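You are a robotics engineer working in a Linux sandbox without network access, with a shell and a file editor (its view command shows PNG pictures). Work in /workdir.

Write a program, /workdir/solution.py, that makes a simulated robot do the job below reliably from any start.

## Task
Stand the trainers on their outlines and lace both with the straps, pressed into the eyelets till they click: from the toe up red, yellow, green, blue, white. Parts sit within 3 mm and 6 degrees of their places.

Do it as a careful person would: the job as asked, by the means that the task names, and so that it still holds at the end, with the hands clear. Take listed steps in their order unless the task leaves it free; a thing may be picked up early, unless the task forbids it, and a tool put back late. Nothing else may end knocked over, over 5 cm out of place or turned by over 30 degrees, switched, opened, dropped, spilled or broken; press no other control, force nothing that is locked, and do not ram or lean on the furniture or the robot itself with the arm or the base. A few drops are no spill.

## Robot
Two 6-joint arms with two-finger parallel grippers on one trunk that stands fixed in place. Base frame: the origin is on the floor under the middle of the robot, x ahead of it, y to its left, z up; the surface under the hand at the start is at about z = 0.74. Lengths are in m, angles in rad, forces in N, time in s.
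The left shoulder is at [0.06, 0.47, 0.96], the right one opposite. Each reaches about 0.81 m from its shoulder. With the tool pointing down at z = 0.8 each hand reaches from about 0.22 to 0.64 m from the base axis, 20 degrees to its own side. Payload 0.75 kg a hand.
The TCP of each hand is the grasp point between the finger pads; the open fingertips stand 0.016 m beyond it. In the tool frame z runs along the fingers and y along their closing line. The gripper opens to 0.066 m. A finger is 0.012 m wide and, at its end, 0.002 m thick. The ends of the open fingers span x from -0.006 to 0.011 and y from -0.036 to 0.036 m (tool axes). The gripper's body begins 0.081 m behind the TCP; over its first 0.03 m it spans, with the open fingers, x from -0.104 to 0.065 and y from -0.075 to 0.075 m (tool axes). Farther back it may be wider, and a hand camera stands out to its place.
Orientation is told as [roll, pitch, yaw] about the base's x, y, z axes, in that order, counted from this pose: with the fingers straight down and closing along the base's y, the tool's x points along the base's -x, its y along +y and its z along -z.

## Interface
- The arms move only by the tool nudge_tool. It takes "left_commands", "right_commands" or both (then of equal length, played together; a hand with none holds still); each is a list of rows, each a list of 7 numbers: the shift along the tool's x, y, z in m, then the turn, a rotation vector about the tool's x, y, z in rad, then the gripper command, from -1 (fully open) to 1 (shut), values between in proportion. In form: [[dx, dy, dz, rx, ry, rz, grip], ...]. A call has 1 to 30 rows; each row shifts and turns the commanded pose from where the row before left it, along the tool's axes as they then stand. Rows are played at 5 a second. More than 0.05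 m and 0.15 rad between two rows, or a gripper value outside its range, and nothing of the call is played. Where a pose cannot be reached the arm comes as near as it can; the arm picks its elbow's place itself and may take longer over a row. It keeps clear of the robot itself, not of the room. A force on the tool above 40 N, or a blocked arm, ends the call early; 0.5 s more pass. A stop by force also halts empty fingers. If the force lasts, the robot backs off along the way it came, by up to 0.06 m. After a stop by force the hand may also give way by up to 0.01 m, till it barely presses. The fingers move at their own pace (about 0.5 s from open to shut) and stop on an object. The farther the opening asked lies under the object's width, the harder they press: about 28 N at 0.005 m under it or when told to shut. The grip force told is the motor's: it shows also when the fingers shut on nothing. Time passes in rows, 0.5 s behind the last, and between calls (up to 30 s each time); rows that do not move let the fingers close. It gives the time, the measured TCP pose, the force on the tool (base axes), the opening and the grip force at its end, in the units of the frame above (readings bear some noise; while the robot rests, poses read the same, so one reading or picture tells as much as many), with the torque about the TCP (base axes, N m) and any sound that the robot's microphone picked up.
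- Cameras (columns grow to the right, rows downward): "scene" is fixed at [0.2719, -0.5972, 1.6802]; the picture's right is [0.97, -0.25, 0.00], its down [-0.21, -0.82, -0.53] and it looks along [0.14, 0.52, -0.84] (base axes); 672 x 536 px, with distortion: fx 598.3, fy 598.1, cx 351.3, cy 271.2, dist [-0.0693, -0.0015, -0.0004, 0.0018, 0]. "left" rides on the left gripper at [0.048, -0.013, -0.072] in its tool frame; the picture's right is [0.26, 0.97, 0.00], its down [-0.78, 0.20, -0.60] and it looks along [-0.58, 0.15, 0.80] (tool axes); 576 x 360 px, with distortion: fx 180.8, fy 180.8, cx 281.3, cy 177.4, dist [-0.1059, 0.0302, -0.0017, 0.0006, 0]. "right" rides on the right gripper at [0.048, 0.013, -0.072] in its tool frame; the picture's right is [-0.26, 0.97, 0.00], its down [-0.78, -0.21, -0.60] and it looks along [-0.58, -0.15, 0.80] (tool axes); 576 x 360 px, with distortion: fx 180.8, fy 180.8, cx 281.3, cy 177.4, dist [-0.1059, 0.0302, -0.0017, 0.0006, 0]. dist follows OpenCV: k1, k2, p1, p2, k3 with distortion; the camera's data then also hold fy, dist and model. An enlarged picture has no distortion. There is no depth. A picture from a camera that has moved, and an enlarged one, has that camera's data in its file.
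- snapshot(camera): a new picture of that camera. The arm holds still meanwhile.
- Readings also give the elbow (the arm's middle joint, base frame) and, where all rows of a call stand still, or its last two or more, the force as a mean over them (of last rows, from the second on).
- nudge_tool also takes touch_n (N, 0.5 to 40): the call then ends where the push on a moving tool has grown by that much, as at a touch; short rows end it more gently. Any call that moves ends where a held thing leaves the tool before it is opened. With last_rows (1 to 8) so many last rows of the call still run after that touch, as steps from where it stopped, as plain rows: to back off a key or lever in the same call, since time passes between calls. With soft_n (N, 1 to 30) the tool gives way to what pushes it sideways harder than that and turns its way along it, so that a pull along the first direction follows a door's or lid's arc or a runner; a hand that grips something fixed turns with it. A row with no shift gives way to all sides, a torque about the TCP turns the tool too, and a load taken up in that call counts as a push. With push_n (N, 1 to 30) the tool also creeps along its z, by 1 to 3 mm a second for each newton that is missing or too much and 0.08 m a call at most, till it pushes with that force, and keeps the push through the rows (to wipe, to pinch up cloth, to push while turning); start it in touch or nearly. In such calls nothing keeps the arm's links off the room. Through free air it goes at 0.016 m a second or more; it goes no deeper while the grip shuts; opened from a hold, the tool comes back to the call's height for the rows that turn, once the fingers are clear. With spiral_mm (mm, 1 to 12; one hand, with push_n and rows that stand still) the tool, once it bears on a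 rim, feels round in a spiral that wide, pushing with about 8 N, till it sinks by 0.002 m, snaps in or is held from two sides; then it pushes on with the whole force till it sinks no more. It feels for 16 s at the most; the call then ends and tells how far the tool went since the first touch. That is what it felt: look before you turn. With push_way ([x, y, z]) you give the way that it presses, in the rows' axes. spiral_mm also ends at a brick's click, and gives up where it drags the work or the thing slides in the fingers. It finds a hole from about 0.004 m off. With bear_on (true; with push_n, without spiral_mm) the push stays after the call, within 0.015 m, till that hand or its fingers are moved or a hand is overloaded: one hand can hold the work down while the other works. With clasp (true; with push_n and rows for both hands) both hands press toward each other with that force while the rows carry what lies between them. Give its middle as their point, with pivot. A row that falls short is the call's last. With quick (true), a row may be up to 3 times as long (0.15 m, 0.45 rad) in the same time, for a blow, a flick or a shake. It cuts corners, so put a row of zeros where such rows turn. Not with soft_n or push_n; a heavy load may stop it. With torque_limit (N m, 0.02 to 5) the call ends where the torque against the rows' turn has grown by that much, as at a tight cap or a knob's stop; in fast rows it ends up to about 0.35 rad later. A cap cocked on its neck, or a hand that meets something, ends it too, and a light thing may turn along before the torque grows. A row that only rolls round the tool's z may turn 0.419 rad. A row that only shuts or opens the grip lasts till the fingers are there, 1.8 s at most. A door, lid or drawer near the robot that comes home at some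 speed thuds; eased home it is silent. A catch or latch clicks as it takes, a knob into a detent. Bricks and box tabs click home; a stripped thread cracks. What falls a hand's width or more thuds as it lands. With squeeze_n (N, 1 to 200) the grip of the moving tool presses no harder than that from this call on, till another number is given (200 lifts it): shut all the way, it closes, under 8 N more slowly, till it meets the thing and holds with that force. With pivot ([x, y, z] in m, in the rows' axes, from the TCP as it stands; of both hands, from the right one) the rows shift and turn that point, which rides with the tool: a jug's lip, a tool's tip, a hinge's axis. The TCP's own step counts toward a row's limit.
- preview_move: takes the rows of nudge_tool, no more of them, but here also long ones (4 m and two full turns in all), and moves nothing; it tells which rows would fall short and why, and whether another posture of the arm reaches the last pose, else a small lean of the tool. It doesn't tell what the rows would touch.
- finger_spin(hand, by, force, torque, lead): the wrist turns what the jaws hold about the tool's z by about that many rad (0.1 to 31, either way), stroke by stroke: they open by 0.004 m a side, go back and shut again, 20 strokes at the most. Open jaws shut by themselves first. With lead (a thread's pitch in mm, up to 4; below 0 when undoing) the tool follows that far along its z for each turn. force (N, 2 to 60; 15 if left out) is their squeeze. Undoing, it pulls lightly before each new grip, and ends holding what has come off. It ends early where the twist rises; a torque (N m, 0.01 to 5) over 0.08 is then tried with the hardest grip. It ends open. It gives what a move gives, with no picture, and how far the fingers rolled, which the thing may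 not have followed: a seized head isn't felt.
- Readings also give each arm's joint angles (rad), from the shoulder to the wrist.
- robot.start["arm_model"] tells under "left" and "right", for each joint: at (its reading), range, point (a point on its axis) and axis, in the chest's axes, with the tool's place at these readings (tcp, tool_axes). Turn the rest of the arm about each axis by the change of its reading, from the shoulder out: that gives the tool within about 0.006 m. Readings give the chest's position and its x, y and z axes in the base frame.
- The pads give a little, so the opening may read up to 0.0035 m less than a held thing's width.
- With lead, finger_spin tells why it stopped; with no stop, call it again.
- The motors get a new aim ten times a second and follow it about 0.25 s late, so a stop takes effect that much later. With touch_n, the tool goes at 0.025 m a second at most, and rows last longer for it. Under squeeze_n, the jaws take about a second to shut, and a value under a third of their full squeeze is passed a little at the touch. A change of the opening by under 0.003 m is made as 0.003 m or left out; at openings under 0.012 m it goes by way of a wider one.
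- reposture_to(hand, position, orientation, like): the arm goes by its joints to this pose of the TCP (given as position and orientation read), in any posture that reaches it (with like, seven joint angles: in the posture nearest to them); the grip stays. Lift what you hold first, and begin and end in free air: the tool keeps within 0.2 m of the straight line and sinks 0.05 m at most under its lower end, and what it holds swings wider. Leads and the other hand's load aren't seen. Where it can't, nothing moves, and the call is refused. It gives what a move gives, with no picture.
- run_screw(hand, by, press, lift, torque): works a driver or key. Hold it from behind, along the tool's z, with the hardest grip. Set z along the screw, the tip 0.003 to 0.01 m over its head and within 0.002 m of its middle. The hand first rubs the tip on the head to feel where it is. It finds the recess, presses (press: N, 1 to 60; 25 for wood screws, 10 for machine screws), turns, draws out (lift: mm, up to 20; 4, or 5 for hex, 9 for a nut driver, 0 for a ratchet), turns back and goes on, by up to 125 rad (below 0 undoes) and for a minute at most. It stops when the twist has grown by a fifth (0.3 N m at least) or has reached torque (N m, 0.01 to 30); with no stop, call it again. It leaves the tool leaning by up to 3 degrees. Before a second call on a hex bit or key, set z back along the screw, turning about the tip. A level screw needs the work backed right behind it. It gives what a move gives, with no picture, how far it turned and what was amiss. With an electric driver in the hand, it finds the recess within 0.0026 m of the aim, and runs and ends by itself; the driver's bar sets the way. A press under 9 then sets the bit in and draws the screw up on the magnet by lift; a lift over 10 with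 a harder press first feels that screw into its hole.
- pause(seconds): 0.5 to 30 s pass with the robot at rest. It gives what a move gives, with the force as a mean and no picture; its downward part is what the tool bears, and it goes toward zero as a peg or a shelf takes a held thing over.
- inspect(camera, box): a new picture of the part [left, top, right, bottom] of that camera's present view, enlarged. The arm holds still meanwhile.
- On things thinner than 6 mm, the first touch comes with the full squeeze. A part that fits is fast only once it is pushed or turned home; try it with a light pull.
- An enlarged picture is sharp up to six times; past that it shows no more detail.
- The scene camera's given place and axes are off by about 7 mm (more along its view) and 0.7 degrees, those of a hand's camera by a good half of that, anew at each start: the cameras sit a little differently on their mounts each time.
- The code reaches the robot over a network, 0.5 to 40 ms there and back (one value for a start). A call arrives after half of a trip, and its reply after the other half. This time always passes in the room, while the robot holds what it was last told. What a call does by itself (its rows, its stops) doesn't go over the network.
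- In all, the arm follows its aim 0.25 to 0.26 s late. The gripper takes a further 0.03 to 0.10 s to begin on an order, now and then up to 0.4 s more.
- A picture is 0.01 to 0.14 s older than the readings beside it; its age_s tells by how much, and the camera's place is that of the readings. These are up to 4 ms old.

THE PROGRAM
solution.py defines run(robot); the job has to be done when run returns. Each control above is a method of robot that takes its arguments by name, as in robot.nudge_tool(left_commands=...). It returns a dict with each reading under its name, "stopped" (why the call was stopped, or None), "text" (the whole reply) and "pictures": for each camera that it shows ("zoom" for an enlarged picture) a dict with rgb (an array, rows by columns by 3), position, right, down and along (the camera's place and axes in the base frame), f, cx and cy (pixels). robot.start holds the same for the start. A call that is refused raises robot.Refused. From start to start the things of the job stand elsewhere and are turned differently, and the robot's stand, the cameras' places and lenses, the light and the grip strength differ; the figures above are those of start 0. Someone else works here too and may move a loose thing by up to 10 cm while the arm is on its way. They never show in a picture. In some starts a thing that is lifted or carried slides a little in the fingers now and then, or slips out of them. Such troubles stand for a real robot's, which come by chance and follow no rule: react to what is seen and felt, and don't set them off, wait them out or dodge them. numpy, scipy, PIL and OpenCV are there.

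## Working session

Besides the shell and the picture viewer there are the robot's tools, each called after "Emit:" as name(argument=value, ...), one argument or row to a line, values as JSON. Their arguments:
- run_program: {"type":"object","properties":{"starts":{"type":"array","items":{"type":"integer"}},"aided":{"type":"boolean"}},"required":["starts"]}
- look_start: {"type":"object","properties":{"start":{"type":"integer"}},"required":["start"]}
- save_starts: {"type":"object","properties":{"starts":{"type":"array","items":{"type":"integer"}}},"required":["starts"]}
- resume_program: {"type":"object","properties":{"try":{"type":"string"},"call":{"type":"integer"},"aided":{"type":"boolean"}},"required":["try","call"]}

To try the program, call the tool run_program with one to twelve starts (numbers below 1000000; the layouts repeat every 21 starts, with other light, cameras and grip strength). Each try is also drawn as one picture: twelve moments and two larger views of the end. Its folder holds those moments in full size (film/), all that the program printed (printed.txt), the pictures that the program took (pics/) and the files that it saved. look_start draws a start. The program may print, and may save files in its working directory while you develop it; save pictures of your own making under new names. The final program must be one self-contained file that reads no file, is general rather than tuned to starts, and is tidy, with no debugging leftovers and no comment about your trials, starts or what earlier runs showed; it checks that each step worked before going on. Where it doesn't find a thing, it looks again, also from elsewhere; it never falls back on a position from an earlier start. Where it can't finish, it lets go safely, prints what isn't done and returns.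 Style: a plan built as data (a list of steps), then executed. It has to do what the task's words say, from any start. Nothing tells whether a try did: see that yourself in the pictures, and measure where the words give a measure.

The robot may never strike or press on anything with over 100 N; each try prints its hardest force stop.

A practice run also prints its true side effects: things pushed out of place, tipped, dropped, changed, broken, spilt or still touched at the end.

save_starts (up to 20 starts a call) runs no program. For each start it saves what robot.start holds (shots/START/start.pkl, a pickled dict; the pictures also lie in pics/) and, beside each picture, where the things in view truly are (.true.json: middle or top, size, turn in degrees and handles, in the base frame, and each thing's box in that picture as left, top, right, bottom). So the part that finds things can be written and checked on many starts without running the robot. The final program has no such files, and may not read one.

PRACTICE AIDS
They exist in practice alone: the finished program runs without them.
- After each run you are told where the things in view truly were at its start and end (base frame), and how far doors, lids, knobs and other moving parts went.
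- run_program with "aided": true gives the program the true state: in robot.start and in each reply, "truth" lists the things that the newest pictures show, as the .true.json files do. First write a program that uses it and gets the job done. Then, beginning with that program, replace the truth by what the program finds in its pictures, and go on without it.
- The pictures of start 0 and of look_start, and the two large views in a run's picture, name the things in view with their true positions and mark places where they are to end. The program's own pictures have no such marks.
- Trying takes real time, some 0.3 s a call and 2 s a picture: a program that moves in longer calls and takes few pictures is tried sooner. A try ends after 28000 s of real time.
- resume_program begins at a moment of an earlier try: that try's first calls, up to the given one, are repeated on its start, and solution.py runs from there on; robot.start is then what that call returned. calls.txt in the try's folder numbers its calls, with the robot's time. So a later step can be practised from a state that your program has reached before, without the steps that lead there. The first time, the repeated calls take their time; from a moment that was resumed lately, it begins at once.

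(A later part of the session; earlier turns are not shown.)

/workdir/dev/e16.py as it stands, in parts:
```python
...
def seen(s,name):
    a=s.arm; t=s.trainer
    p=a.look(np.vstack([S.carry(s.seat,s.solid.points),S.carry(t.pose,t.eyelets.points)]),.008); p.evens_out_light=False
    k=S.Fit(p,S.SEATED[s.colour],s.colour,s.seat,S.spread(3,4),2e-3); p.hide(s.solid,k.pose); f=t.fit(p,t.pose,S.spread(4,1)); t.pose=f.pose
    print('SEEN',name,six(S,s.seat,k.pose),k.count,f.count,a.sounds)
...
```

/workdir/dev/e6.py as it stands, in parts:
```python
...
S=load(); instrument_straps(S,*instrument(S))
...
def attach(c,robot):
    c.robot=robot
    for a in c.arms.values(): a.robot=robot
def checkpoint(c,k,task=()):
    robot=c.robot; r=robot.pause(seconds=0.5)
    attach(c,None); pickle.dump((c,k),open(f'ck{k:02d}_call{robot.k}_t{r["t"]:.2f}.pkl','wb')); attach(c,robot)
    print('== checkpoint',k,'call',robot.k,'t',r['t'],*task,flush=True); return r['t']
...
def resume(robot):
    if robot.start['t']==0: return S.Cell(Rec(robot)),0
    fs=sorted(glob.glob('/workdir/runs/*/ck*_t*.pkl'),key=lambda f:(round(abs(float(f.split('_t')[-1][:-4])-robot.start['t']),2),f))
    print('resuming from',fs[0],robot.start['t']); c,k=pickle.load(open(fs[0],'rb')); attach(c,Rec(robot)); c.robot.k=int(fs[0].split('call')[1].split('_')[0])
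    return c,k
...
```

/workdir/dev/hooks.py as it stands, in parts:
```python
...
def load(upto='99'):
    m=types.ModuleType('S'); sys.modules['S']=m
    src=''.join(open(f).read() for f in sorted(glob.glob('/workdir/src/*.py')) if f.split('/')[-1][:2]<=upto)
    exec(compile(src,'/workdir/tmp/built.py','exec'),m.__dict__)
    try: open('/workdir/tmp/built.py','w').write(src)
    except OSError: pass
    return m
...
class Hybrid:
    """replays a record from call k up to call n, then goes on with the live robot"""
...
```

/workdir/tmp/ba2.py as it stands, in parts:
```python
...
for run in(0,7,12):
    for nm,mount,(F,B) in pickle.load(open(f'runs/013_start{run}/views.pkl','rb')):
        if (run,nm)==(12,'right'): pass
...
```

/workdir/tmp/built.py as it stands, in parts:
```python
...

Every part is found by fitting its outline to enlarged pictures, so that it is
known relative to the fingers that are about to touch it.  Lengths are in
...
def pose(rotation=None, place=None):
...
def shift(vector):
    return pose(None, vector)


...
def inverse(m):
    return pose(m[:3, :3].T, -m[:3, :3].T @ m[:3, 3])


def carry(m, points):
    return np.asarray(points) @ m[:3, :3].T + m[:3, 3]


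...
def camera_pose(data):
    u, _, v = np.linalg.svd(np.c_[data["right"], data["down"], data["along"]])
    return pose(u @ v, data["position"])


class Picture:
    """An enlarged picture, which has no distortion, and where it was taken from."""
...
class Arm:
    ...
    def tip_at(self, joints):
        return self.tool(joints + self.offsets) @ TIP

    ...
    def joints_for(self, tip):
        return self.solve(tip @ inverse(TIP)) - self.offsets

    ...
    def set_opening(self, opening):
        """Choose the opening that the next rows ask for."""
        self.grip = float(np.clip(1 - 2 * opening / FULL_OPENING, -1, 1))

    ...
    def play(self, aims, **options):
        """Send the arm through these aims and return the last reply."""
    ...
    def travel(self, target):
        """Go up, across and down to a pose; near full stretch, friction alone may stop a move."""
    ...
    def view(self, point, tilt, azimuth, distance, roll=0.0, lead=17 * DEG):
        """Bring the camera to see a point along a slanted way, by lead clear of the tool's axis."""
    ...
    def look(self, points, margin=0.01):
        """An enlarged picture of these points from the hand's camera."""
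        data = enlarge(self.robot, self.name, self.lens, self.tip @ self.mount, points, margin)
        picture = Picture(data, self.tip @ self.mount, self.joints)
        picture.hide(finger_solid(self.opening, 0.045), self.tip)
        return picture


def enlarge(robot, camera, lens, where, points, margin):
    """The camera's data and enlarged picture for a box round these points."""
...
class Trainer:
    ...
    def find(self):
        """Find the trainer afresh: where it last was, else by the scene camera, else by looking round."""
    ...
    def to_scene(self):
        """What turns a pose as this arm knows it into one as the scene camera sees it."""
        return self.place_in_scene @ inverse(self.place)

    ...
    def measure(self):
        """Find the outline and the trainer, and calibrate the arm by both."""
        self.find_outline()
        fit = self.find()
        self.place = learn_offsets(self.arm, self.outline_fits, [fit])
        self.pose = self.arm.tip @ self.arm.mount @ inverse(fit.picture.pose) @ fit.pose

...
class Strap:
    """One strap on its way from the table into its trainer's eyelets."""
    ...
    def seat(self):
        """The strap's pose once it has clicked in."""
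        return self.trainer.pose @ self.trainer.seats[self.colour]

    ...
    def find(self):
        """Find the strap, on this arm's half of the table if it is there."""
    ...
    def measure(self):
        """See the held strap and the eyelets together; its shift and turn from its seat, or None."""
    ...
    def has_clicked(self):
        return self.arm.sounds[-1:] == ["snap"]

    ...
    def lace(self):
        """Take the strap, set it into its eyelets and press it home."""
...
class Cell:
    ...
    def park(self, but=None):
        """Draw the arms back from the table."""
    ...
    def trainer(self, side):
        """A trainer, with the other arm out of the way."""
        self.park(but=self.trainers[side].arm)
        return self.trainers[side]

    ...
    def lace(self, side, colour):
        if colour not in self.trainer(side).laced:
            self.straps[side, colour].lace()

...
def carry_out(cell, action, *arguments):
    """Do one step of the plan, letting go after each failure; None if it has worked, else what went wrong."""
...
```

Emit:
resume_program(
  try="035_start8",
  call=263,
)

```text
start 8: the program ran to its end; ended at 330 s after 19 calls; force stops 0; side effects: none; picture: runs/051_start8/film.png
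truly, at the start (base frame, m): washed left trainer middle [0.575, -0.244, 0.801], turned 93.0 degrees; washed right trainer middle [0.56, 0.186, 0.801], turned 90.0 degrees; yellow lace strap middle [0.605, -0.363, 0.757], turned -90.0 degrees; green lace strap middle [0.445, -0.363, 0.757], turned -90.0 degrees; blue lace strap middle [0.295, -0.263, 0.744], turned 7.0 degrees; white lace strap middle [0.332, -0.173, 0.744], turned 120.0 degrees; red lace strap middle [0.302, 0.11, 0.744], turned -96.0 degrees; yellow lace strap middle [0.351, 0.099, 0.744], turned -88.0 degrees; green lace strap middle [0.68, 0.296, 0.744], turned -154.0 degrees; blue lace strap middle [0.469, 0.275, 0.757], turned -172.0 degrees; white lace strap middle [0.325, 0.299, 0.744], turned 130.0 degrees; tongue of the washed right trainer middle [0.562, 0.187, 0.828], turned to -0.0 degrees (shut 0.0, open 50.0); tongue of the washed left trainer middle [0.577, -0.246, 0.828], turned to -0.0 degrees (shut 0.0, open 50.0); blue foam bottle middle [0.53, 0.415, 0.793], turned -90.0 degrees
truly, at the end (base frame, m): washed left trainer middle [0.558, -0.097, 0.813], turned 89.0 degrees; washed right trainer middle [0.558, 0.038, 0.813], turned 90.0 degrees; red lace strap middle [0.511, -0.098, 0.829], turned 88.0 degrees; yellow lace strap middle [0.54, -0.099, 0.845], turned -91.0 degrees; blue lace strap middle [0.295, -0.263, 0.744], turned 7.0 degrees; white lace strap middle [0.332, -0.173, 0.744], turned 120.0 degrees; red lace strap middle [0.524, 0.039, 0.836], turned 90.0 degrees; yellow lace strap middle [0.351, 0.099, 0.744], turned -88.0 degrees; green lace strap middle [0.68, 0.296, 0.744], turned -154.0 degrees; blue lace strap middle [0.469, 0.275, 0.757], turned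 -172.0 degrees; white lace strap middle [0.325, 0.299, 0.744], turned 130.0 degrees; tongue of the washed left trainer middle [0.56, -0.099, 0.84], turned to -0.0 degrees (shut 0.0, open 50.0); tongue of the washed right trainer middle [0.56, 0.039, 0.84], turned to -0.0 degrees (shut 0.0, open 50.0); leaflet middle [0.833, -0.073, 0.882], turned -93.0 degrees; cartridge cap middle [0.6, -0.457, 0.753], turned -90.0 degrees; scent cartridge middle [0.685, -0.46, 0.765], turned -90.0 degrees
truly, parts that move: tongue of the washed right trainer turns from 0 (shut) to 50 (open) degrees: -0 at the start, -0 to -0 on the way, -0 at the end; tongue of the washed left trainer turns from 0 (shut) to 50 (open) degrees: -0 at the start, -0 to -0 on the way, -0 at the end
```

```bash
cd /workdir; for r in 049 050 051; do grep -v '^$' runs/${r}_start8/printed.txt | sed -n '/^exp/,$p' | sed 's/  */ /g; s/shoe.*//' | cut -c1-90; done
```

```text
exp 0 -2
307s measure [ 0.2 -1.4 1.1] [-5.5 -0.5 -0.3] 
308s measure [ 0.2 -0.9 0.8] [-5.7 -0. -2.1] 
310s note right snap F [ 5.8 8.4 17.2]
311s press None [-0. -1. -0.2] [-5.6 -0.1 -2.3] F[-0.5 -0.9 -1.4]
311s measure [-0. -0.9 -0.1] [-5.2 -0.1 -2.1] 
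313s ease 8 -> 0.8
327s ease -6 -> 6.6
328s measure [-0. -0.9 -0.1] [-4.5 0. -2.1] 
329s measure [-0.1 -1. -0.1] [-4.2 -0.1 -1.7] 
SEEN open [-0. -1. -0.1] [-2.4 -0.1 -2. ] 155 67 ['snap']
exp 1 2
307s measure [-0.2 -1.5 1.1] [-1. 0.5 -0.4] 
308s note right snap F [4.8 8.2 8.3]
308s measure [-0.1 -1.1 -0.2] [-1.2 0.5 0.6] 
309s measure [-0.1 -1. -0.2] [-1.4 0.2 0.9] 
311s measure [-0.1 -1.1 -0.2] [-1.3 0.1 0.9] 
318s note right stopped in row 2 (right hand): the force on the tool passed its limit at 4
318s press None [-0.1 -0.6 -0.3] [-1.2 -0.2 2.7] F[ 0.4 0.3 -1.9]
318s measure [-0.2 -1.1 -0.2] [-1.7 -0.3 0.9] 
320s ease 8 -> 1.7
335s ease -6 -> 4.7
336s measure [-0. -1.1 -0.1] [-1.7 0.2 -0.1] 
exp 2 0
307s measure [-0. -1.5 1.1] [-1. 0.6 -0.4] 
308s measure [ 0.2 -1.8 0.8] [-1.3 0.8 -0.2] 
309s note right snap F [ 3.2 2.2 10.8]
310s press None [ 0.1 -1.4 -0.2] [-1.2 0.8 -0.2] F[-6.1 -4.6 -1.2]
310s measure [-0.1 -1.1 -0.2] [-1.4 0.7 0.1] 
312s ease 8 -> 1.7
326s ease -6 -> 7.6
327s measure [-0.1 -1.1 -0.2] [-1.7 0.1 0.1] 
328s measure [-0.2 -0.9 -0.1] [-1.7 -0.1 0.3] 
SEEN open [-0.1 -3. 3.9] [ 1.8 -0.7 -2.7] 9 102 ['snap']
```

```bash
cd /workdir; cat > dev/e18.py <<'E'
from e6 import *
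from e16 import seen,Done
def twist(s,d):
    a=s.arm; c=S.shift(s.seat[:3,3]); a.play([a.joints_for(c@S.pose(S.rot(S.Z*d*S.DEG))@S.inverse(c)@a.tip_at(a.aim))]*2)
def press(s,h):
    a=s.arm
    if s.colour=='yellow': press0(s,h); raise Done
    n=len(glob.glob('/workdir/tmp/e18_*')); open(f'/workdir/tmp/e18_{n}','w'); want=[0.3,-1.8,-0.7,1.8,0.3][n]; print('exp',n,want)
    for k in range(4):
        d=want-np.degrees(s.measure()[5])
        if abs(d)<.3 or s.has_clicked(): break
        twist(s,d*1.2)
    press0(s,h)
press0=S.Strap.press; S.Strap.press=press
@guarded
def run(robot):
    f=glob.glob('/workdir/runs/035_start8/ck07*')[0]; c,k=pickle.load(open(f,'rb'))
    attach(c,Hybrid('035_start8',int(f.split('call')[1].split('_')[0]),176,robot))
    try: c.lace('left','red'); seen(c.straps['left','red'],'red'); c.lace('left','yellow')
    except Done: pass
E
rm -f tmp/e18_*
```

```text
(no output)
```

Emit:
resume_program(
  try="035_start8",
  call=176,
)

```text
start 8: the program ran to its end; ended at 204 s after 10 calls; force stops 0; side effects: tr red left is still touched; picture: runs/052_start8/film.png
truly, at the start (base frame, m): washed left trainer middle [0.575, -0.244, 0.801], turned 93.0 degrees; washed right trainer middle [0.56, 0.186, 0.801], turned 90.0 degrees; yellow lace strap middle [0.605, -0.363, 0.757], turned -90.0 degrees; green lace strap middle [0.445, -0.363, 0.757], turned -90.0 degrees; blue lace strap middle [0.295, -0.263, 0.744], turned 7.0 degrees; white lace strap middle [0.332, -0.173, 0.744], turned 120.0 degrees; red lace strap middle [0.302, 0.11, 0.744], turned -96.0 degrees; yellow lace strap middle [0.351, 0.099, 0.744], turned -88.0 degrees; green lace strap middle [0.68, 0.296, 0.744], turned -154.0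 degrees; blue lace strap middle [0.469, 0.275, 0.757], turned -172.0 degrees; white lace strap middle [0.325, 0.299, 0.744], turned 130.0 degrees; tongue of the washed right trainer middle [0.562, 0.187, 0.828], turned to -0.0 degrees (shut 0.0, open 50.0); tongue of the washed left trainer middle [0.577, -0.246, 0.828], turned to -0.0 degrees (shut 0.0, open 50.0); blue foam bottle middle [0.53, 0.415, 0.793], turned -90.0 degrees
truly, at the end (base frame, m): washed left trainer middle [0.559, -0.098, 0.813], turned 90.0 degrees; washed right trainer middle [0.559, 0.036, 0.813], turned 90.0 degrees; red lace strap middle [0.525, -0.1, 0.836], turned 90.0 degrees; yellow lace strap middle [0.605, -0.363, 0.757], turned -90.0 degrees; green lace strap middle [0.445, -0.363, 0.757], turned -90.0 degrees; blue lace strap middle [0.295, -0.263, 0.744], turned 7.0 degrees; white lace strap middle [0.332, -0.173, 0.744], turned 120.0 degrees; red lace strap middle [0.302, 0.11, 0.744], turned -96.0 degrees; yellow lace strap middle [0.351, 0.099, 0.744], turned -88.0 degrees; green lace strap middle [0.68, 0.296, 0.744], turned -154.0 degrees; blue lace strap middle [0.469, 0.275, 0.757], turned -172.0 degrees; white lace strap middle [0.325, 0.299, 0.744], turned 130.0 degrees; tongue of the washed left trainer middle [0.561, -0.1, 0.84], turned to -0.0 degrees (shut 0.0, open 50.0); tongue of the washed right trainer middle [0.561, 0.038, 0.84], turned to -0.0 degrees (shut 0.0, open 50.0); leaflet middle [0.833, -0.073, 0.882], turned -93.0 degrees; cartridge cap middle [0.6, -0.457, 0.753], turned -90.0 degrees
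truly, parts that move: tongue of the washed right trainer turns from 0 (shut) to 50 (open) degrees: -0 at the start, -0 to -0 on the way, -0 at the end; tongue of the washed left trainer turns from 0 (shut) to 50 (open) degrees: -0 at the start, -0 to -0 on the way, -0 at the end
```

Emit:
resume_program(
  try="035_start8",
  call=176,
)

```text
start 8: the program ran to its end; ended at 207 s after 13 calls; force stops 0; side effects: tr red left is still touched; picture: runs/053_start8/film.png
truly, at the start (base frame, m): washed left trainer middle [0.575, -0.244, 0.801], turned 93.0 degrees; washed right trainer middle [0.56, 0.186, 0.801], turned 90.0 degrees; yellow lace strap middle [0.605, -0.363, 0.757], turned -90.0 degrees; green lace strap middle [0.445, -0.363, 0.757], turned -90.0 degrees; blue lace strap middle [0.295, -0.263, 0.744], turned 7.0 degrees; white lace strap middle [0.332, -0.173, 0.744], turned 120.0 degrees; red lace strap middle [0.302, 0.11, 0.744], turned -96.0 degrees; yellow lace strap middle [0.351, 0.099, 0.744], turned -88.0 degrees; green lace strap middle [0.68, 0.296, 0.744], turned -154.0 degrees; blue lace strap middle [0.469, 0.275, 0.757], turned -172.0 degrees; white lace strap middle [0.325, 0.299, 0.744], turned 130.0 degrees; tongue of the washed right trainer middle [0.562, 0.187, 0.828], turned to -0.0 degrees (shut 0.0, open 50.0); tongue of the washed left trainer middle [0.577, -0.246, 0.828], turned to -0.0 degrees (shut 0.0, open 50.0); blue foam bottle middle [0.53, 0.415, 0.793], turned -90.0 degrees
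truly, at the end (base frame, m): washed left trainer middle [0.558, -0.099, 0.813], turned 90.0 degrees; washed right trainer middle [0.559, 0.036, 0.813], turned 90.0 degrees; red lace strap middle [0.524, -0.101, 0.836], turned 88.0 degrees; yellow lace strap middle [0.605, -0.363, 0.757], turned -90.0 degrees; green lace strap middle [0.445, -0.363, 0.757], turned -90.0 degrees; blue lace strap middle [0.295, -0.263, 0.744], turned 7.0 degrees; white lace strap middle [0.332, -0.173, 0.744], turned 120.0 degrees; red lace strap middle [0.302, 0.11, 0.744], turned -96.0 degrees; yellow lace strap middle [0.351, 0.099, 0.744], turned -88.0 degrees; green lace strap middle [0.68, 0.296, 0.744], turned -154.0 degrees; blue lace strap middle [0.469, 0.275, 0.757], turned -172.0 degrees; white lace strap middle [0.325, 0.299, 0.744], turned 130.0 degrees; tongue of the washed left trainer middle [0.56, -0.101, 0.84], turned to -0.0 degrees (shut 0.0, open 50.0); tongue of the washed right trainer middle [0.561, 0.038, 0.84], turned to -0.0 degrees (shut 0.0, open 50.0); leaflet middle [0.833, -0.073, 0.882], turned -93.0 degrees; cartridge cap middle [0.6, -0.457, 0.753], turned -90.0 degrees
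truly, parts that move: tongue of the washed right trainer turns from 0 (shut) to 50 (open) degrees: -0 at the start, -0 to -0 on the way, -0 at the end; tongue of the washed left trainer turns from 0 (shut) to 50 (open) degrees: -0 at the start, -0 to -0 on the way, -0 at the end
```

Emit:
resume_program(
  try="035_start8",
  call=176,
)

```text
start 8: the program ran to its end; ended at 202 s after 12 calls; force stops 0; side effects: tr red left is still touched; picture: runs/054_start8/film.png
truly, at the start (base frame, m): washed left trainer middle [0.575, -0.244, 0.801], turned 93.0 degrees; washed right trainer middle [0.56, 0.186, 0.801], turned 90.0 degrees; yellow lace strap middle [0.605, -0.363, 0.757], turned -90.0 degrees; green lace strap middle [0.445, -0.363, 0.757], turned -90.0 degrees; blue lace strap middle [0.295, -0.263, 0.744], turned 7.0 degrees; white lace strap middle [0.332, -0.173, 0.744], turned 120.0 degrees; red lace strap middle [0.302, 0.11, 0.744], turned -96.0 degrees; yellow lace strap middle [0.351, 0.099, 0.744], turned -88.0 degrees; green lace strap middle [0.68, 0.296, 0.744], turned -154.0 degrees; blue lace strap middle [0.469, 0.275, 0.757], turned -172.0 degrees; white lace strap middle [0.325, 0.299, 0.744], turned 130.0 degrees; tongue of the washed right trainer middle [0.562, 0.187, 0.828], turned to -0.0 degrees (shut 0.0, open 50.0); tongue of the washed left trainer middle [0.577, -0.246, 0.828], turned to -0.0 degrees (shut 0.0, open 50.0); blue foam bottle middle [0.53, 0.415, 0.793], turned -90.0 degrees
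truly, at the end (base frame, m): washed left trainer middle [0.558, -0.099, 0.813], turned 90.0 degrees; washed right trainer middle [0.559, 0.036, 0.813], turned 90.0 degrees; red lace strap middle [0.524, -0.101, 0.836], turned 89.0 degrees; yellow lace strap middle [0.605, -0.363, 0.757], turned -90.0 degrees; green lace strap middle [0.445, -0.363, 0.757], turned -90.0 degrees; blue lace strap middle [0.295, -0.263, 0.744], turned 7.0 degrees; white lace strap middle [0.332, -0.173, 0.744], turned 120.0 degrees; red lace strap middle [0.302, 0.11, 0.744], turned -96.0 degrees; yellow lace strap middle [0.351, 0.099, 0.744], turned -88.0 degrees; green lace strap middle [0.68, 0.296, 0.744], turned -154.0 degrees; blue lace strap middle [0.469, 0.275, 0.757], turned -172.0 degrees; white lace strap middle [0.325, 0.299, 0.744], turned 130.0 degrees; tongue of the washed left trainer middle [0.56, -0.101, 0.84], turned to -0.0 degrees (shut 0.0, open 50.0); tongue of the washed right trainer middle [0.561, 0.038, 0.84], turned to -0.0 degrees (shut 0.0, open 50.0); leaflet middle [0.833, -0.073, 0.882], turned -93.0 degrees; cartridge cap middle [0.6, -0.457, 0.753], turned -90.0 degrees
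truly, parts that move: tongue of the washed right trainer turns from 0 (shut) to 50 (open) degrees: -0 at the start, -0 to -0 on the way, -0 at the end; tongue of the washed left trainer turns from 0 (shut) to 50 (open) degrees: -0 at the start, -0 to -0 on the way, -0 at the end
```

```bash
cd /workdir; for r in 052 053 054; do grep -v '^$' runs/${r}_start8/printed.txt | sed -n '/^exp/,$p' | grep -E 'exp|snap|pop|SEEN|press|Error' | sed 's/  */ /g; s/shoe.*//' | cut -c1-90; done
```

```text
exp 0 0.3
199s note right snap F [3.9 8.4 8.4]
200s press None [ 0.1 -1.2 -0.1] [-2.2 1.1 -0.1] F[-0.3 -0.2 -1.8]
exp 2
IndexError: list index out of range
exp 1 -1.8
202s note right snap F [ 8.3 12.2 20. ]
203s press None [-0.2 -1. -0. ] [-2.3 0.8 -2.3] F[ 3.9 4.7 -1.3]
exp 3
IndexError: list index out of range
exp 2 -0.7
197s note right snap F [2.4 6.9 8.9]
198s press None [-0. -1.2 0. ] [-2.1 0.6 -0.7] F[ 1.1 1.3 -1.9]
exp 4
IndexError: list index out of range
```

```bash
cd /workdir; sed -i 's/^from e16 import seen,Done/keep=S.Strap.is_fast\nfrom e16 import seen,Done\nS.Strap.is_fast=keep/' dev/e18.py; rm -f tmp/e18_*
```

```text
(no output)
```

Emit:
resume_program(
  try="035_start8",
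  call=176,
)

```text
start 8: the program ran to its end; ended at 230 s after 40 calls; force stops 0; side effects: tr yellow left is still touched; picture: runs/055_start8/film.png
truly, at the start (base frame, m): washed left trainer middle [0.575, -0.244, 0.801], turned 93.0 degrees; washed right trainer middle [0.56, 0.186, 0.801], turned 90.0 degrees; yellow lace strap middle [0.605, -0.363, 0.757], turned -90.0 degrees; green lace strap middle [0.445, -0.363, 0.757], turned -90.0 degrees; blue lace strap middle [0.295, -0.263, 0.744], turned 7.0 degrees; white lace strap middle [0.332, -0.173, 0.744], turned 120.0 degrees; red lace strap middle [0.302, 0.11, 0.744], turned -96.0 degrees; yellow lace strap middle [0.351, 0.099, 0.744], turned -88.0 degrees; green lace strap middle [0.68, 0.296, 0.744], turned -154.0 degrees; blue lace strap middle [0.469, 0.275, 0.757], turned -172.0 degrees; white lace strap middle [0.325, 0.299, 0.744], turned 130.0 degrees; tongue of the washed right trainer middle [0.562, 0.187, 0.828], turned to -0.0 degrees (shut 0.0, open 50.0); tongue of the washed left trainer middle [0.577, -0.246, 0.828], turned to -0.0 degrees (shut 0.0, open 50.0); blue foam bottle middle [0.53, 0.415, 0.793], turned -90.0 degrees
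truly, at the end (base frame, m): washed left trainer middle [0.559, -0.098, 0.813], turned 90.0 degrees; washed right trainer middle [0.559, 0.036, 0.813], turned 90.0 degrees; red lace strap middle [0.525, -0.1, 0.836], turned 90.0 degrees; yellow lace strap middle [0.541, -0.1, 0.845], turned -91.0 degrees; blue lace strap middle [0.295, -0.263, 0.744], turned 7.0 degrees; white lace strap middle [0.332, -0.173, 0.744], turned 120.0 degrees; red lace strap middle [0.302, 0.11, 0.744], turned -96.0 degrees; yellow lace strap middle [0.351, 0.099, 0.744], turned -88.0 degrees; green lace strap middle [0.68, 0.296, 0.744], turned -154.0 degrees; blue lace strap middle [0.469, 0.275, 0.757], turned -172.0 degrees; white lace strap middle [0.325, 0.299, 0.744], turned 130.0 degrees; tongue of the washed left trainer middle [0.561, -0.1, 0.84], turned to -0.0 degrees (shut 0.0, open 50.0); tongue of the washed right trainer middle [0.561, 0.038, 0.84], turned to -0.0 degrees (shut 0.0, open 50.0); leaflet middle [0.833, -0.073, 0.882], turned -93.0 degrees; cartridge cap middle [0.6, -0.457, 0.753], turned -90.0 degrees; scent cartridge middle [0.685, -0.46, 0.765], turned -90.0 degrees
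truly, parts that move: tongue of the washed right trainer turns from 0 (shut) to 50 (open) degrees: -0 at the start, -0 to -0 on the way, -0 at the end; tongue of the washed left trainer turns from 0 (shut) to 50 (open) degrees: -0 at the start, -0 to -0 on the way, -0 at the end
```

Emit:
resume_program(
  try="035_start8",
  call=176,
)

```text
start 8: the program ran to its end; ended at 236 s after 42 calls; force stops 0; side effects: tr yellow left is still touched; picture: runs/056_start8/film.png
truly, at the start (base frame, m): washed left trainer middle [0.575, -0.244, 0.801], turned 93.0 degrees; washed right trainer middle [0.56, 0.186, 0.801], turned 90.0 degrees; yellow lace strap middle [0.605, -0.363, 0.757], turned -90.0 degrees; green lace strap middle [0.445, -0.363, 0.757], turned -90.0 degrees; blue lace strap middle [0.295, -0.263, 0.744], turned 7.0 degrees; white lace strap middle [0.332, -0.173, 0.744], turned 120.0 degrees; red lace strap middle [0.302, 0.11, 0.744], turned -96.0 degrees; yellow lace strap middle [0.351, 0.099, 0.744], turned -88.0 degrees; green lace strap middle [0.68, 0.296, 0.744], turned -154.0 degrees; blue lace strap middle [0.469, 0.275, 0.757], turned -172.0 degrees; white lace strap middle [0.325, 0.299, 0.744], turned 130.0 degrees; tongue of the washed right trainer middle [0.562, 0.187, 0.828], turned to -0.0 degrees (shut 0.0, open 50.0); tongue of the washed left trainer middle [0.577, -0.246, 0.828], turned to -0.0 degrees (shut 0.0, open 50.0); blue foam bottle middle [0.53, 0.415, 0.793], turned -90.0 degrees
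truly, at the end (base frame, m): washed left trainer middle [0.558, -0.099, 0.813], turned 90.0 degrees; washed right trainer middle [0.559, 0.036, 0.813], turned 90.0 degrees; red lace strap middle [0.524, -0.1, 0.836], turned 88.0 degrees; yellow lace strap middle [0.54, -0.101, 0.845], turned -92.0 degrees; green lace strap middle [0.445, -0.363, 0.757], turned -90.0 degrees; blue lace strap middle [0.295, -0.263, 0.744], turned 7.0 degrees; white lace strap middle [0.332, -0.173, 0.744], turned 120.0 degrees; red lace strap middle [0.302, 0.11, 0.744], turned -96.0 degrees; yellow lace strap middle [0.351, 0.099, 0.744], turned -88.0 degrees; green lace strap middle [0.68, 0.296, 0.744], turned -154.0 degrees; blue lace strap middle [0.469, 0.275, 0.757], turned -172.0 degrees; white lace strap middle [0.325, 0.299, 0.744], turned 130.0 degrees; tongue of the washed left trainer middle [0.56, -0.101, 0.84], turned to -0.0 degrees (shut 0.0, open 50.0); tongue of the washed right trainer middle [0.561, 0.038, 0.84], turned to -0.0 degrees (shut 0.0, open 50.0); leaflet middle [0.833, -0.073, 0.882], turned -93.0 degrees; cartridge cap middle [0.6, -0.457, 0.753], turned -90.0 degrees
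truly, parts that move: tongue of the washed right trainer turns from 0 (shut) to 50 (open) degrees: -0 at the start, -0 to -0 on the way, -0 at the end; tongue of the washed left trainer turns from 0 (shut) to 50 (open) degrees: -0 at the start, -0 to -0 on the way, -0 at the end
```

```bash
cd /workdir; for r in 055 056; do grep -v '^$' runs/${r}_start8/printed.txt | sed -n '/^exp/,$p' | grep -E 'exp|snap|pop|SEEN|press|Error' | sed 's/  */ /g; s/shoe.*//' | cut -c1-90; done
```

```text
exp 0 0.3
195s note right snap F [3.4 7.5 7.5]
196s press None [-0.2 -1. 0.1] [-2. 0.7 -0.1] F[ 0.6 0.5 -1.9]
SEEN red [-0. -1.3 -0.4] [-0.5 0.1 -0.5] 149 127 ['snap']
230s note right snap F [-0.7 -0.9 10.2]
230s press None [ 0.3 -0.9 -0.2] [-0.8 0.5 -0.3] F[-1.5 -0.7 -1.8]
exp 1 -1.8
200s note right snap F [ 2. 2.5 19.3]
201s press None [-0.1 -0.8 -0.2] [-2.6 0.6 -1.7] F[ 6.1 7.7 -1.1]
SEEN red [ 0. -1.1 -0. ] [-0.6 0.3 -1.6] 148 144 ['snap']
235s note right snap F [-2.1 -2.2 14.6]
236s press None [ 0.1 -0.6 0.1] [-0.8 0.1 -0.7] F[-0.8 1.1 -1.2]
```

```bash
cd /workdir; cat > dev/e19.py <<'E'
from e6 import *
def truth(robot,t):
    r=robot.snapshot(camera='scene'); tr=r['truth']; tr=tr['things'] if isinstance(tr,dict) else tr
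    return [x for x in tr if t.name in x['name']]
@guarded
def run(robot):
    c,k=resume(robot); out={}
    for task in S.PLAN[:7]: S.carry_out(c,*task)
    checkpoint(c,7)
    for side,t in c.trainers.items(): out[side]=dict(truth=truth(c.robot,t),views=[])
    for side in c.trainers:
        t=c.trainer(side); a=t.arm; V=out[side]['views']
        f=t.find(); V.append(('find',f.picture))
        for i,o in enumerate(t.outline_fits):
            a.travel(a.tip_at(o.picture.joints)); V.append((f'same{i}',a.look(S.carry(t.pose,t.eyelets.points),.016)))
        a.view(S.carry(t.pose,t.middle),25*S.DEG,0,.15); V.append(('inspect',a.look(S.carry(t.pose,t.eyelets.points),.016)))
        for col in ('red','white'):
            a.set_opening(.015); a.travel(t.pose@t.seats[col]@S.shift([0,0,.012])@S.GRASPS[0].held); V.append((col,a.look(S.carry(t.pose,t.eyelets.points),.016)))
    c.park()
    for side,t in c.trainers.items():
        lens=robot.start['pictures']['scene']; w=S.camera_pose(lens)
        out[side]['views'].append(('scene',S.Picture(S.enlarge(c.robot,'scene',lens,w,S.carry(t.to_scene@t.pose,t.eyelets.points),.02),w)))
        out[side]['truth2']=truth(c.robot,t)
    attach(c,None); pickle.dump((c,out),open('views.pkl','wb'))
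E
cat > solution.py <<'E'
import sys; sys.path.insert(0,'/workdir/dev'); import e19
def run(robot): e19.run(robot)
E
```

```text
(no output)
```

Emit:
run_program(
  starts=[2,3,6,9,10,11,15,16],
  aided=true,
)

```text
start 2: the program ran to its end; ended at 166 s after 161 calls; force stops 0; side effects: none; picture: runs/057_start2/film.png
truly, at the start (base frame, m): washed left trainer middle [0.563, -0.229, 0.801], turned 88.0 degrees; washed right trainer middle [0.571, 0.183, 0.801], turned 86.0 degrees; red lace strap middle [0.525, -0.363, 0.757], turned -90.0 degrees; yellow lace strap middle [0.305, -0.323, 0.744], turned 94.0 degrees; green lace strap middle [0.332, -0.224, 0.744], turned 4.0 degrees; blue lace strap middle [0.409, -0.352, 0.744], turned -72.0 degrees; white lace strap middle [0.33, -0.103, 0.744], turned -147.0 degrees; red lace strap middle [0.675, 0.315, 0.744], turned -158.0 degrees; yellow lace strap middle [0.355, 0.176, 0.744], turned 80.0 degrees; green lace strap middle [0.3, 0.144, 0.744], turned 111.0 degrees; blue lace strap middle [0.621, 0.392, 0.744], turned 143.0 degrees; white lace strap middle [0.274, 0.024, 0.744], turned -78.0 degrees; tongue of the washed left trainer middle [0.564, -0.231, 0.828], turned to -0.0 degrees (shut 0.0, open 50.0); tongue of the washed right trainer middle [0.573, 0.184, 0.828], turned to -0.0 degrees (shut 0.0, open 50.0); pleated air filter middle [0.435, -0.53, 0.75], turned -90.0 degrees; cartridge cap middle [0.6, -0.457, 0.753], turned -90.0 degrees
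truly, at the end (base frame, m): washed left trainer middle [0.562, -0.096, 0.813], turned 90.0 degrees; washed right trainer middle [0.56, 0.036, 0.813], turned 90.0 degrees; red lace strap middle [0.525, -0.363, 0.757], turned -90.0 degrees; yellow lace strap middle [0.305, -0.323, 0.744], turned 94.0 degrees; green lace strap middle [0.332, -0.224, 0.744], turned 4.0 degrees; blue lace strap middle [0.409, -0.352, 0.744], turned -72.0 degrees; white lace strap middle [0.33, -0.103, 0.744], turned -147.0 degrees; red lace strap middle [0.675, 0.315, 0.744], turned -158.0 degrees; yellow lace strap middle [0.355, 0.176, 0.744], turned 80.0 degrees; green lace strap middle [0.3, 0.144, 0.744], turned 111.0 degrees; blue lace strap middle [0.621, 0.392, 0.744], turned 143.0 degrees; white lace strap middle [0.274, 0.024, 0.744], turned -78.0 degrees
truly, parts that move: tongue of the washed left trainer turns from 0 (shut) to 50 (open) degrees: -0 at the start, -0 to -0 on the way, -0 at the end; tongue of the washed right trainer turns from 0 (shut) to 50 (open) degrees: -0 at the start, -0 to -0 on the way, -0 at the end

start 3: the program ran to its end; ended at 164 s after 165 calls; force stops 0; side effects: none; picture: runs/057_start3/film.png
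truly, at the start (base frame, m): washed left trainer middle [0.524, -0.239, 0.801], turned 90.0 degrees; washed right trainer middle [0.557, 0.175, 0.801], turned 89.0 degrees; red lace strap middle [0.525, -0.363, 0.757], turned -90.0 degrees; yellow lace strap middle [0.605, -0.363, 0.757], turned -90.0 degrees; green lace strap middle [0.445, -0.363, 0.757], turned -90.0 degrees; blue lace strap middle [0.754, -0.291, 0.744], turned -87.0 degrees; white lace strap middle [0.354, -0.347, 0.744], turned 105.0 degrees; red lace strap middle [0.669, 0.289, 0.744], turned 88.0 degrees; yellow lace strap middle [0.394, 0.285, 0.744], turned 110.0 degrees; green lace strap middle [0.605, 0.303, 0.757], turned -90.0 degrees; blue lace strap middle [0.323, 0.226, 0.744], turned -124.0 degrees; white lace strap middle [0.632, 0.399, 0.744], turned 156.0 degrees; tongue of the washed left trainer middle [0.525, -0.241, 0.828], turned to -0.0 degrees (shut 0.0, open 50.0); tongue of the washed right trainer middle [0.559, 0.176, 0.828], turned to -0.0 degrees (shut 0.0, open 50.0); cartridge cap middle [0.6, -0.457, 0.753], turned -90.0 degrees; pleated air filter middle [0.435, -0.53, 0.75], turned -90.0 degrees
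truly, at the end (base frame, m): washed left trainer middle [0.56, -0.097, 0.813], turned 90.0 degrees; washed right trainer middle [0.56, 0.037, 0.813], turned 90.0 degrees; red lace strap middle [0.525, -0.363, 0.757], turned -90.0 degrees; yellow lace strap middle [0.605, -0.363, 0.757], turned -90.0 degrees; green lace strap middle [0.445, -0.363, 0.757], turned -90.0 degrees; blue lace strap middle [0.754, -0.291, 0.744], turned -87.0 degrees; white lace strap middle [0.354, -0.347, 0.744], turned 105.0 degrees; red lace strap middle [0.669, 0.289, 0.744], turned 88.0 degrees; yellow lace strap middle [0.394, 0.285, 0.744], turned 110.0 degrees; green lace strap middle [0.605, 0.303, 0.757], turned -90.0 degrees; blue lace strap middle [0.323, 0.226, 0.744], turned -124.0 degrees; white lace strap middle [0.632, 0.399, 0.744], turned 156.0 degrees
truly, parts that move: tongue of the washed left trainer turns from 0 (shut) to 50 (open) degrees: -0 at the start, -0 to -0 on the way, -0 at the end; tongue of the washed right trainer turns from 0 (shut) to 50 (open) degrees: -0 at the start, -0 to -0 on the way, -0 at the end

start 6: the program ran to its end; ended at 159 s after 159 calls; force stops 0; side effects: none; picture: runs/057_start6/film.png
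truly, at the start (base frame, m): washed left trainer middle [0.581, -0.248, 0.801], turned 91.0 degrees; washed right trainer middle [0.581, 0.178, 0.801], turned 85.0 degrees; red lace strap middle [0.258, -0.124, 0.744], turned -132.0 degrees; yellow lace strap middle [0.74, -0.356, 0.744], turned -152.0 degrees; green lace strap middle [0.285, -0.295, 0.744], turned -39.0 degrees; blue lace strap middle [0.378, -0.326, 0.744], turned 70.0 degrees; white lace strap middle [0.346, -0.167, 0.744], turned -174.0 degrees; red lace strap middle [0.282, 0.237, 0.744], turned 53.0 degrees; yellow lace strap middle [0.366, 0.117, 0.744], turned 78.0 degrees; green lace strap middle [0.608, 0.417, 0.744], turned -16.0 degrees; blue lace strap middle [0.485, 0.303, 0.757], turned -90.0 degrees; white lace strap middle [0.525, 0.303, 0.757], turned -90.0 degrees; tongue of the washed right trainer middle [0.583, 0.179, 0.828], turned to -0.0 degrees (shut 0.0, open 50.0); tongue of the washed left trainer middle [0.583, -0.25, 0.828], turned to -0.0 degrees (shut 0.0, open 50.0); blue foam bottle middle [0.53, 0.415, 0.793], turned -90.0 degrees
truly, at the end (base frame, m): washed left trainer middle [0.559, -0.097, 0.813], turned 90.0 degrees; washed right trainer middle [0.562, 0.036, 0.813], turned 90.0 degrees; red lace strap middle [0.258, -0.124, 0.744], turned -132.0 degrees; yellow lace strap middle [0.74, -0.356, 0.744], turned -152.0 degrees; green lace strap middle [0.285, -0.295, 0.744], turned -39.0 degrees; blue lace strap middle [0.378, -0.326, 0.744], turned 70.0 degrees; white lace strap middle [0.346, -0.167, 0.744], turned -174.0 degrees; red lace strap middle [0.282, 0.237, 0.744], turned 53.0 degrees; yellow lace strap middle [0.366, 0.117, 0.744],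 turned 78.0 degrees; green lace strap middle [0.608, 0.417, 0.744], turned -16.0 degrees; blue lace strap middle [0.485, 0.303, 0.757], turned -90.0 degrees; white lace strap middle [0.525, 0.303, 0.757], turned -90.0 degrees
truly, parts that move: tongue of the washed right trainer turns from 0 (shut) to 50 (open) degrees: -0 at the start, -0 to -0 on the way, -0 at the end; tongue of the washed left trainer turns from 0 (shut) to 50 (open) degrees: -0 at the start, -0 to -0 on the way, -0 at the end

start 9: the program ran to its end; ended at 167 s after 169 calls; force stops 0; side effects: none; picture: runs/057_start9/film.png
truly, at the start (base frame, m): washed left trainer middle [0.578, -0.243, 0.801], turned 91.0 degrees; washed right trainer middle [0.484, 0.175, 0.801], turned 91.0 degrees; red lace strap middle [0.356, -0.37, 0.744], turned -39.0 degrees; yellow lace strap middle [0.605, -0.363, 0.757], turned -90.0 degrees; green lace strap middle [0.412, -0.403, 0.744], turned -94.0 degrees; blue lace strap middle [0.565, -0.363, 0.757], turned -90.0 degrees; white lace strap middle [0.323, -0.008, 0.744], turned 71.0 degrees; red lace strap middle [0.407, 0.289, 0.744], turned 72.0 degrees; yellow lace strap middle [0.527, 0.359, 0.744], turned -11.0 degrees; white lace strap middle [0.302, 0.303, 0.744], turned 51.0 degrees; tongue of the washed right trainer middle [0.486, 0.176, 0.828], turned to -0.0 degrees (shut 0.0, open 50.0); tongue of the washed left trainer middle [0.58, -0.245, 0.828], turned to -0.0 degrees (shut 0.0, open 50.0); pleated air filter middle [0.435, -0.53, 0.75], turned -90.0 degrees; cartridge cap middle [0.6, -0.457, 0.753], turned -90.0 degrees; filter grille middle [0.518, -0.53, 0.747], turned -90.0 degrees
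truly, at the end (base frame, m): washed left trainer middle [0.561, -0.097, 0.813], turned 90.0 degrees; washed right trainer middle [0.559, 0.036, 0.813], turned 90.0 degrees; red lace strap middle [0.356, -0.37, 0.744], turned -39.0 degrees; yellow lace strap middle [0.605, -0.363, 0.757], turned -90.0 degrees; green lace strap middle [0.412, -0.403, 0.744], turned -94.0 degrees; blue lace strap middle [0.565, -0.363, 0.757], turned -90.0 degrees; white lace strap middle [0.323, -0.008, 0.744], turned 71.0 degrees; red lace strap middle [0.407, 0.289, 0.744], turned 72.0 degrees; yellow lace strap middle [0.527, 0.359, 0.744], turned -11.0 degrees; green lace strap middle [0.681, 0.212, 0.744], turned -147.0 degrees; blue lace strap middle [0.689, 0.295, 0.744], turned -137.0 degrees; white lace strap middle [0.302, 0.303, 0.744], turned 51.0 degrees
truly, parts that move: tongue of the washed right trainer turns from 0 (shut) to 50 (open) degrees: -0 at the start, -0 to -0 on the way, -0 at the end; tongue of the washed left trainer turns from 0 (shut) to 50 (open) degrees: -0 at the start, -0 to -0 on the way, -0 at the end

start 10: the program ran to its end; ended at 167 s after 161 calls; force stops 0; side effects: none; picture: runs/057_start10/film.png
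truly, at the start (base frame, m): washed left trainer middle [0.601, -0.229, 0.801], turned 87.0 degrees; washed right trainer middle [0.564, 0.162, 0.801], turned 86.0 degrees; red lace strap middle [0.28, -0.135, 0.744], turned 88.0 degrees; yellow lace strap middle [0.281, -0.341, 0.744], turned -105.0 degrees; green lace strap middle [0.726, -0.369, 0.744], turned 77.0 degrees; blue lace strap middle [0.565, -0.363, 0.757], turned -90.0 degrees; white lace strap middle [0.485, -0.363, 0.757], turned -90.0 degrees; red lace strap middle [0.314, 0.329, 0.744], turned 154.0 degrees; yellow lace strap middle [0.284, 0.189, 0.744], turned 77.0 degrees; green lace strap middle [0.618, 0.358, 0.744], turned -175.0 degrees; blue lace strap middle [0.351, 0.027, 0.744], turned -124.0 degrees; white lace strap middle [0.525, 0.303, 0.757], turned -90.0 degrees; tongue of the washed left trainer middle [0.603, -0.231, 0.828], turned to -0.0 degrees (shut 0.0, open 50.0); tongue of the washed right trainer middle [0.566, 0.163, 0.828], turned to -0.0 degrees (shut 0.0, open 50.0); pleated air filter middle [0.435, -0.53, 0.75], turned -90.0 degrees; cartridge cap middle [0.6, -0.457, 0.753], turned -90.0 degrees
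truly, at the end (base frame, m): washed left trainer middle [0.561, -0.096, 0.813], turned 90.0 degrees; washed right trainer middle [0.561, 0.036, 0.813], turned 90.0 degrees; red lace strap middle [0.28, -0.135, 0.744], turned 88.0 degrees; yellow lace strap middle [0.281, -0.341, 0.744], turned -105.0 degrees; green lace strap middle [0.726, -0.369, 0.744], turned 77.0 degrees; blue lace strap middle [0.565, -0.363, 0.757], turned -90.0 degrees; white lace strap middle [0.485, -0.363, 0.757], turned -90.0 degrees; red lace strap middle [0.314, 0.329, 0.744], turned 154.0 degrees; yellow lace strap middle [0.284, 0.189, 0.744], turned 77.0 degrees; green lace strap middle [0.618, 0.358, 0.744], turned -175.0 degrees; blue lace strap middle [0.351, 0.027, 0.744], turned -124.0 degrees; white lace strap middle [0.525, 0.303, 0.757], turned -90.0 degrees
truly, parts that move: tongue of the washed left trainer turns from 0 (shut) to 50 (open) degrees: -0 at the start, -0 to -0 on the way, -0 at the end; tongue of the washed right trainer turns from 0 (shut) to 50 (open) degrees: -0 at the start, -0 to -0 on the way, -0 at the end

start 11: the program ran to its end; ended at 177 s after 184 calls; force stops 0; side effects: none; picture: runs/057_start11/film.png
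truly, at the start (base frame, m): washed left trainer middle [0.554, -0.229, 0.801], turned 94.0 degrees; washed right trainer middle [0.573, 0.173, 0.801], turned 90.0 degrees; red lace strap middle [0.345, -0.16, 0.744], turned 77.0 degrees; yellow lace strap middle [0.353, -0.24, 0.744], turned -59.0 degrees; green lace strap middle [0.445, -0.363, 0.757], turned -90.0 degrees; blue lace strap middle [0.699, -0.344, 0.744], turned 26.0 degrees; white lace strap middle [0.285, -0.25, 0.744], turned 90.0 degrees; red lace strap middle [0.632, 0.397, 0.744], turned -28.0 degrees; yellow lace strap middle [0.3, 0.312, 0.744], turned -1.0 degrees; green lace strap middle [0.72, 0.305, 0.744], turned 90.0 degrees; blue lace strap middle [0.247, 0.183, 0.744], turned 60.0 degrees; white lace strap middle [0.525, 0.303, 0.757], turned -90.0 degrees; tongue of the washed right trainer middle [0.575, 0.174, 0.828], turned to -0.0 degrees (shut 0.0, open 50.0); tongue of the washed left trainer middle [0.555, -0.231, 0.828], turned to -0.0 degrees (shut 0.0, open 50.0); pleated air filter middle [0.435, -0.53, 0.75], turned -90.0 degrees; cartridge cap middle [0.6, -0.457, 0.753], turned -90.0 degrees
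truly, at the end (base frame, m): washed left trainer middle [0.56, -0.099, 0.813], turned 90.0 degrees; washed right trainer middle [0.561, 0.036, 0.813], turned 90.0 degrees; red lace strap middle [0.345, -0.16, 0.744], turned 77.0 degrees; yellow lace strap middle [0.353, -0.24, 0.744], turned -59.0 degrees; green lace strap middle [0.445, -0.363, 0.757], turned -90.0 degrees; blue lace strap middle [0.699, -0.344, 0.744], turned 26.0 degrees; white lace strap middle [0.285, -0.25, 0.744], turned 90.0 degrees; red lace strap middle [0.632, 0.397, 0.744], turned -28.0 degrees; yellow lace strap middle [0.3, 0.312, 0.744], turned -1.0 degrees; green lace strap middle [0.72, 0.305, 0.744], turned 90.0 degrees; blue lace strap middle [0.247, 0.183, 0.744], turned 60.0 degrees; white lace strap middle [0.525, 0.303, 0.757], turned -90.0 degrees
truly, parts that move: tongue of the washed right trainer turns from 0 (shut) to 50 (open) degrees: -0 at the start, -0 to -0 on the way, -0 at the end; tongue of the washed left trainer turns from 0 (shut) to 50 (open) degrees: -0 at the start, -0 to -0 on the way, -0 at the end

start 15: the program ran to its end; ended at 176 s after 182 calls; force stops 0; side effects: none; picture: runs/057_start15/film.png
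truly, at the start (base frame, m): washed left trainer middle [0.577, -0.229, 0.801], turned 96.0 degrees; washed right trainer middle [0.562, 0.177, 0.801], turned 90.0 degrees; red lace strap middle [0.754, -0.36, 0.744], turned -131.0 degrees; yellow lace strap middle [0.637, -0.358, 0.744], turned -88.0 degrees; green lace strap middle [0.296, -0.241, 0.744], turned 141.0 degrees; blue lace strap middle [0.565, -0.363, 0.757], turned -90.0 degrees; white lace strap middle [0.485, -0.363, 0.757], turned -90.0 degrees; red lace strap middle [0.593, 0.357, 0.744], turned -173.0 degrees; yellow lace strap middle [0.281, 0.265, 0.744], turned -7.0 degrees; green lace strap middle [0.684, 0.317, 0.744], turned 132.0 degrees; blue lace strap middle [0.319, 0.008, 0.744], turned 13.0 degrees; white lace strap middle [0.296, 0.189, 0.744], turned 130.0 degrees; tongue of the washed right trainer middle [0.563, 0.179, 0.828], turned to -0.0 degrees (shut 0.0, open 50.0); tongue of the washed left trainer middle [0.579, -0.231, 0.828], turned to -0.0 degrees (shut 0.0, open 50.0); pleated air filter middle [0.435, -0.53, 0.75], turned -90.0 degrees; cartridge cap middle [0.6, -0.457, 0.753], turned -90.0 degrees
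truly, at the end (base frame, m): washed left trainer middle [0.56, -0.097, 0.813], turned 90.0 degrees; washed right trainer middle [0.561, 0.036, 0.813], turned 90.0 degrees; red lace strap middle [0.754, -0.36, 0.744], turned -131.0 degrees; yellow lace strap middle [0.637, -0.358, 0.744], turned -88.0 degrees; green lace strap middle [0.296, -0.241, 0.744], turned 141.0 degrees; blue lace strap middle [0.565, -0.363, 0.757], turned -90.0 degrees; white lace strap middle [0.485, -0.363, 0.757], turned -90.0 degrees; red lace strap middle [0.593, 0.357, 0.744], turned -173.0 degrees; yellow lace strap middle [0.281, 0.265, 0.744], turned -7.0 degrees; green lace strap middle [0.684, 0.317, 0.744], turned 132.0 degrees; blue lace strap middle [0.319, 0.008, 0.744], turned 13.0 degrees; white lace strap middle [0.296, 0.189, 0.744], turned 130.0 degrees
truly, parts that move: tongue of the washed right trainer turns from 0 (shut) to 50 (open) degrees: -0 at the start, -0 to -0 on the way, -0 at the end; tongue of the washed left trainer turns from 0 (shut) to 50 (open) degrees: -0 at the start, -0 to -0 on the way, -0 at the end

start 16: the program ran to its end; ended at 163 s after 161 calls; force stops 0; side effects: none; picture: runs/057_start16/film.png
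truly, at the start (base frame, m): washed left trainer middle [0.595, -0.239, 0.801], turned 94.0 degrees; washed right trainer middle [0.583, 0.176, 0.801], turned 85.0 degrees; red lace strap middle [0.28, -0.306, 0.744], turned 11.0 degrees; yellow lace strap middle [0.378, -0.243, 0.744], turned 39.0 degrees; green lace strap middle [0.445, -0.363, 0.757], turned -90.0 degrees; blue lace strap middle [0.362, -0.411, 0.744], turned -86.0 degrees; white lace strap middle [0.689, -0.345, 0.744], turned -17.0 degrees; red lace strap middle [0.302, 0.028, 0.744], turned 139.0 degrees; blue lace strap middle [0.628, 0.431, 0.744], turned -36.0 degrees; white lace strap middle [0.382, 0.134, 0.744], turned -102.0 degrees; tongue of the washed left trainer middle [0.597, -0.241, 0.828], turned to -0.0 degrees (shut 0.0, open 50.0); tongue of the washed right trainer middle [0.585, 0.177, 0.828], turned to -0.0 degrees (shut 0.0, open 50.0); pleated air filter middle [0.435, -0.53, 0.75], turned -90.0 degrees; cartridge cap middle [0.6, -0.457, 0.753], turned -90.0 degrees; filter grille middle [0.518, -0.53, 0.747], turned -90.0 degrees; shoe nozzle middle [0.613, -0.534, 0.774], turned -110.0 degrees
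truly, at the end (base frame, m): washed left trainer middle [0.56, -0.098, 0.813], turned 90.0 degrees; washed right trainer middle [0.559, 0.036, 0.813], turned 90.0 degrees; red lace strap middle [0.28, -0.306, 0.744], turned 11.0 degrees; yellow lace strap middle [0.378, -0.243, 0.744], turned 39.0 degrees; green lace strap middle [0.445, -0.363, 0.757], turned -90.0 degrees; blue lace strap middle [0.362, -0.411, 0.744], turned -86.0 degrees; white lace strap middle [0.689, -0.345, 0.744], turned -17.0 degrees; red lace strap middle [0.302, 0.028, 0.744], turned 139.0 degrees; yellow lace strap middle [0.646, 0.35, 0.744], turned -135.0 degrees; green lace strap middle [0.605, 0.303, 0.757], turned -90.0 degrees; blue lace strap middle [0.628, 0.431, 0.744], turned -36.0 degrees; white lace strap middle [0.382, 0.134, 0.744], turned -102.0 degrees
truly, parts that move: tongue of the washed left trainer turns from 0 (shut) to 50 (open) degrees: -0 at the start, -0 to -0 on the way, -0 at the end; tongue of the washed right trainer turns from 0 (shut) to 50 (open) degrees: -0 at the start, -0 to -0 on the way, -0 at the end
```

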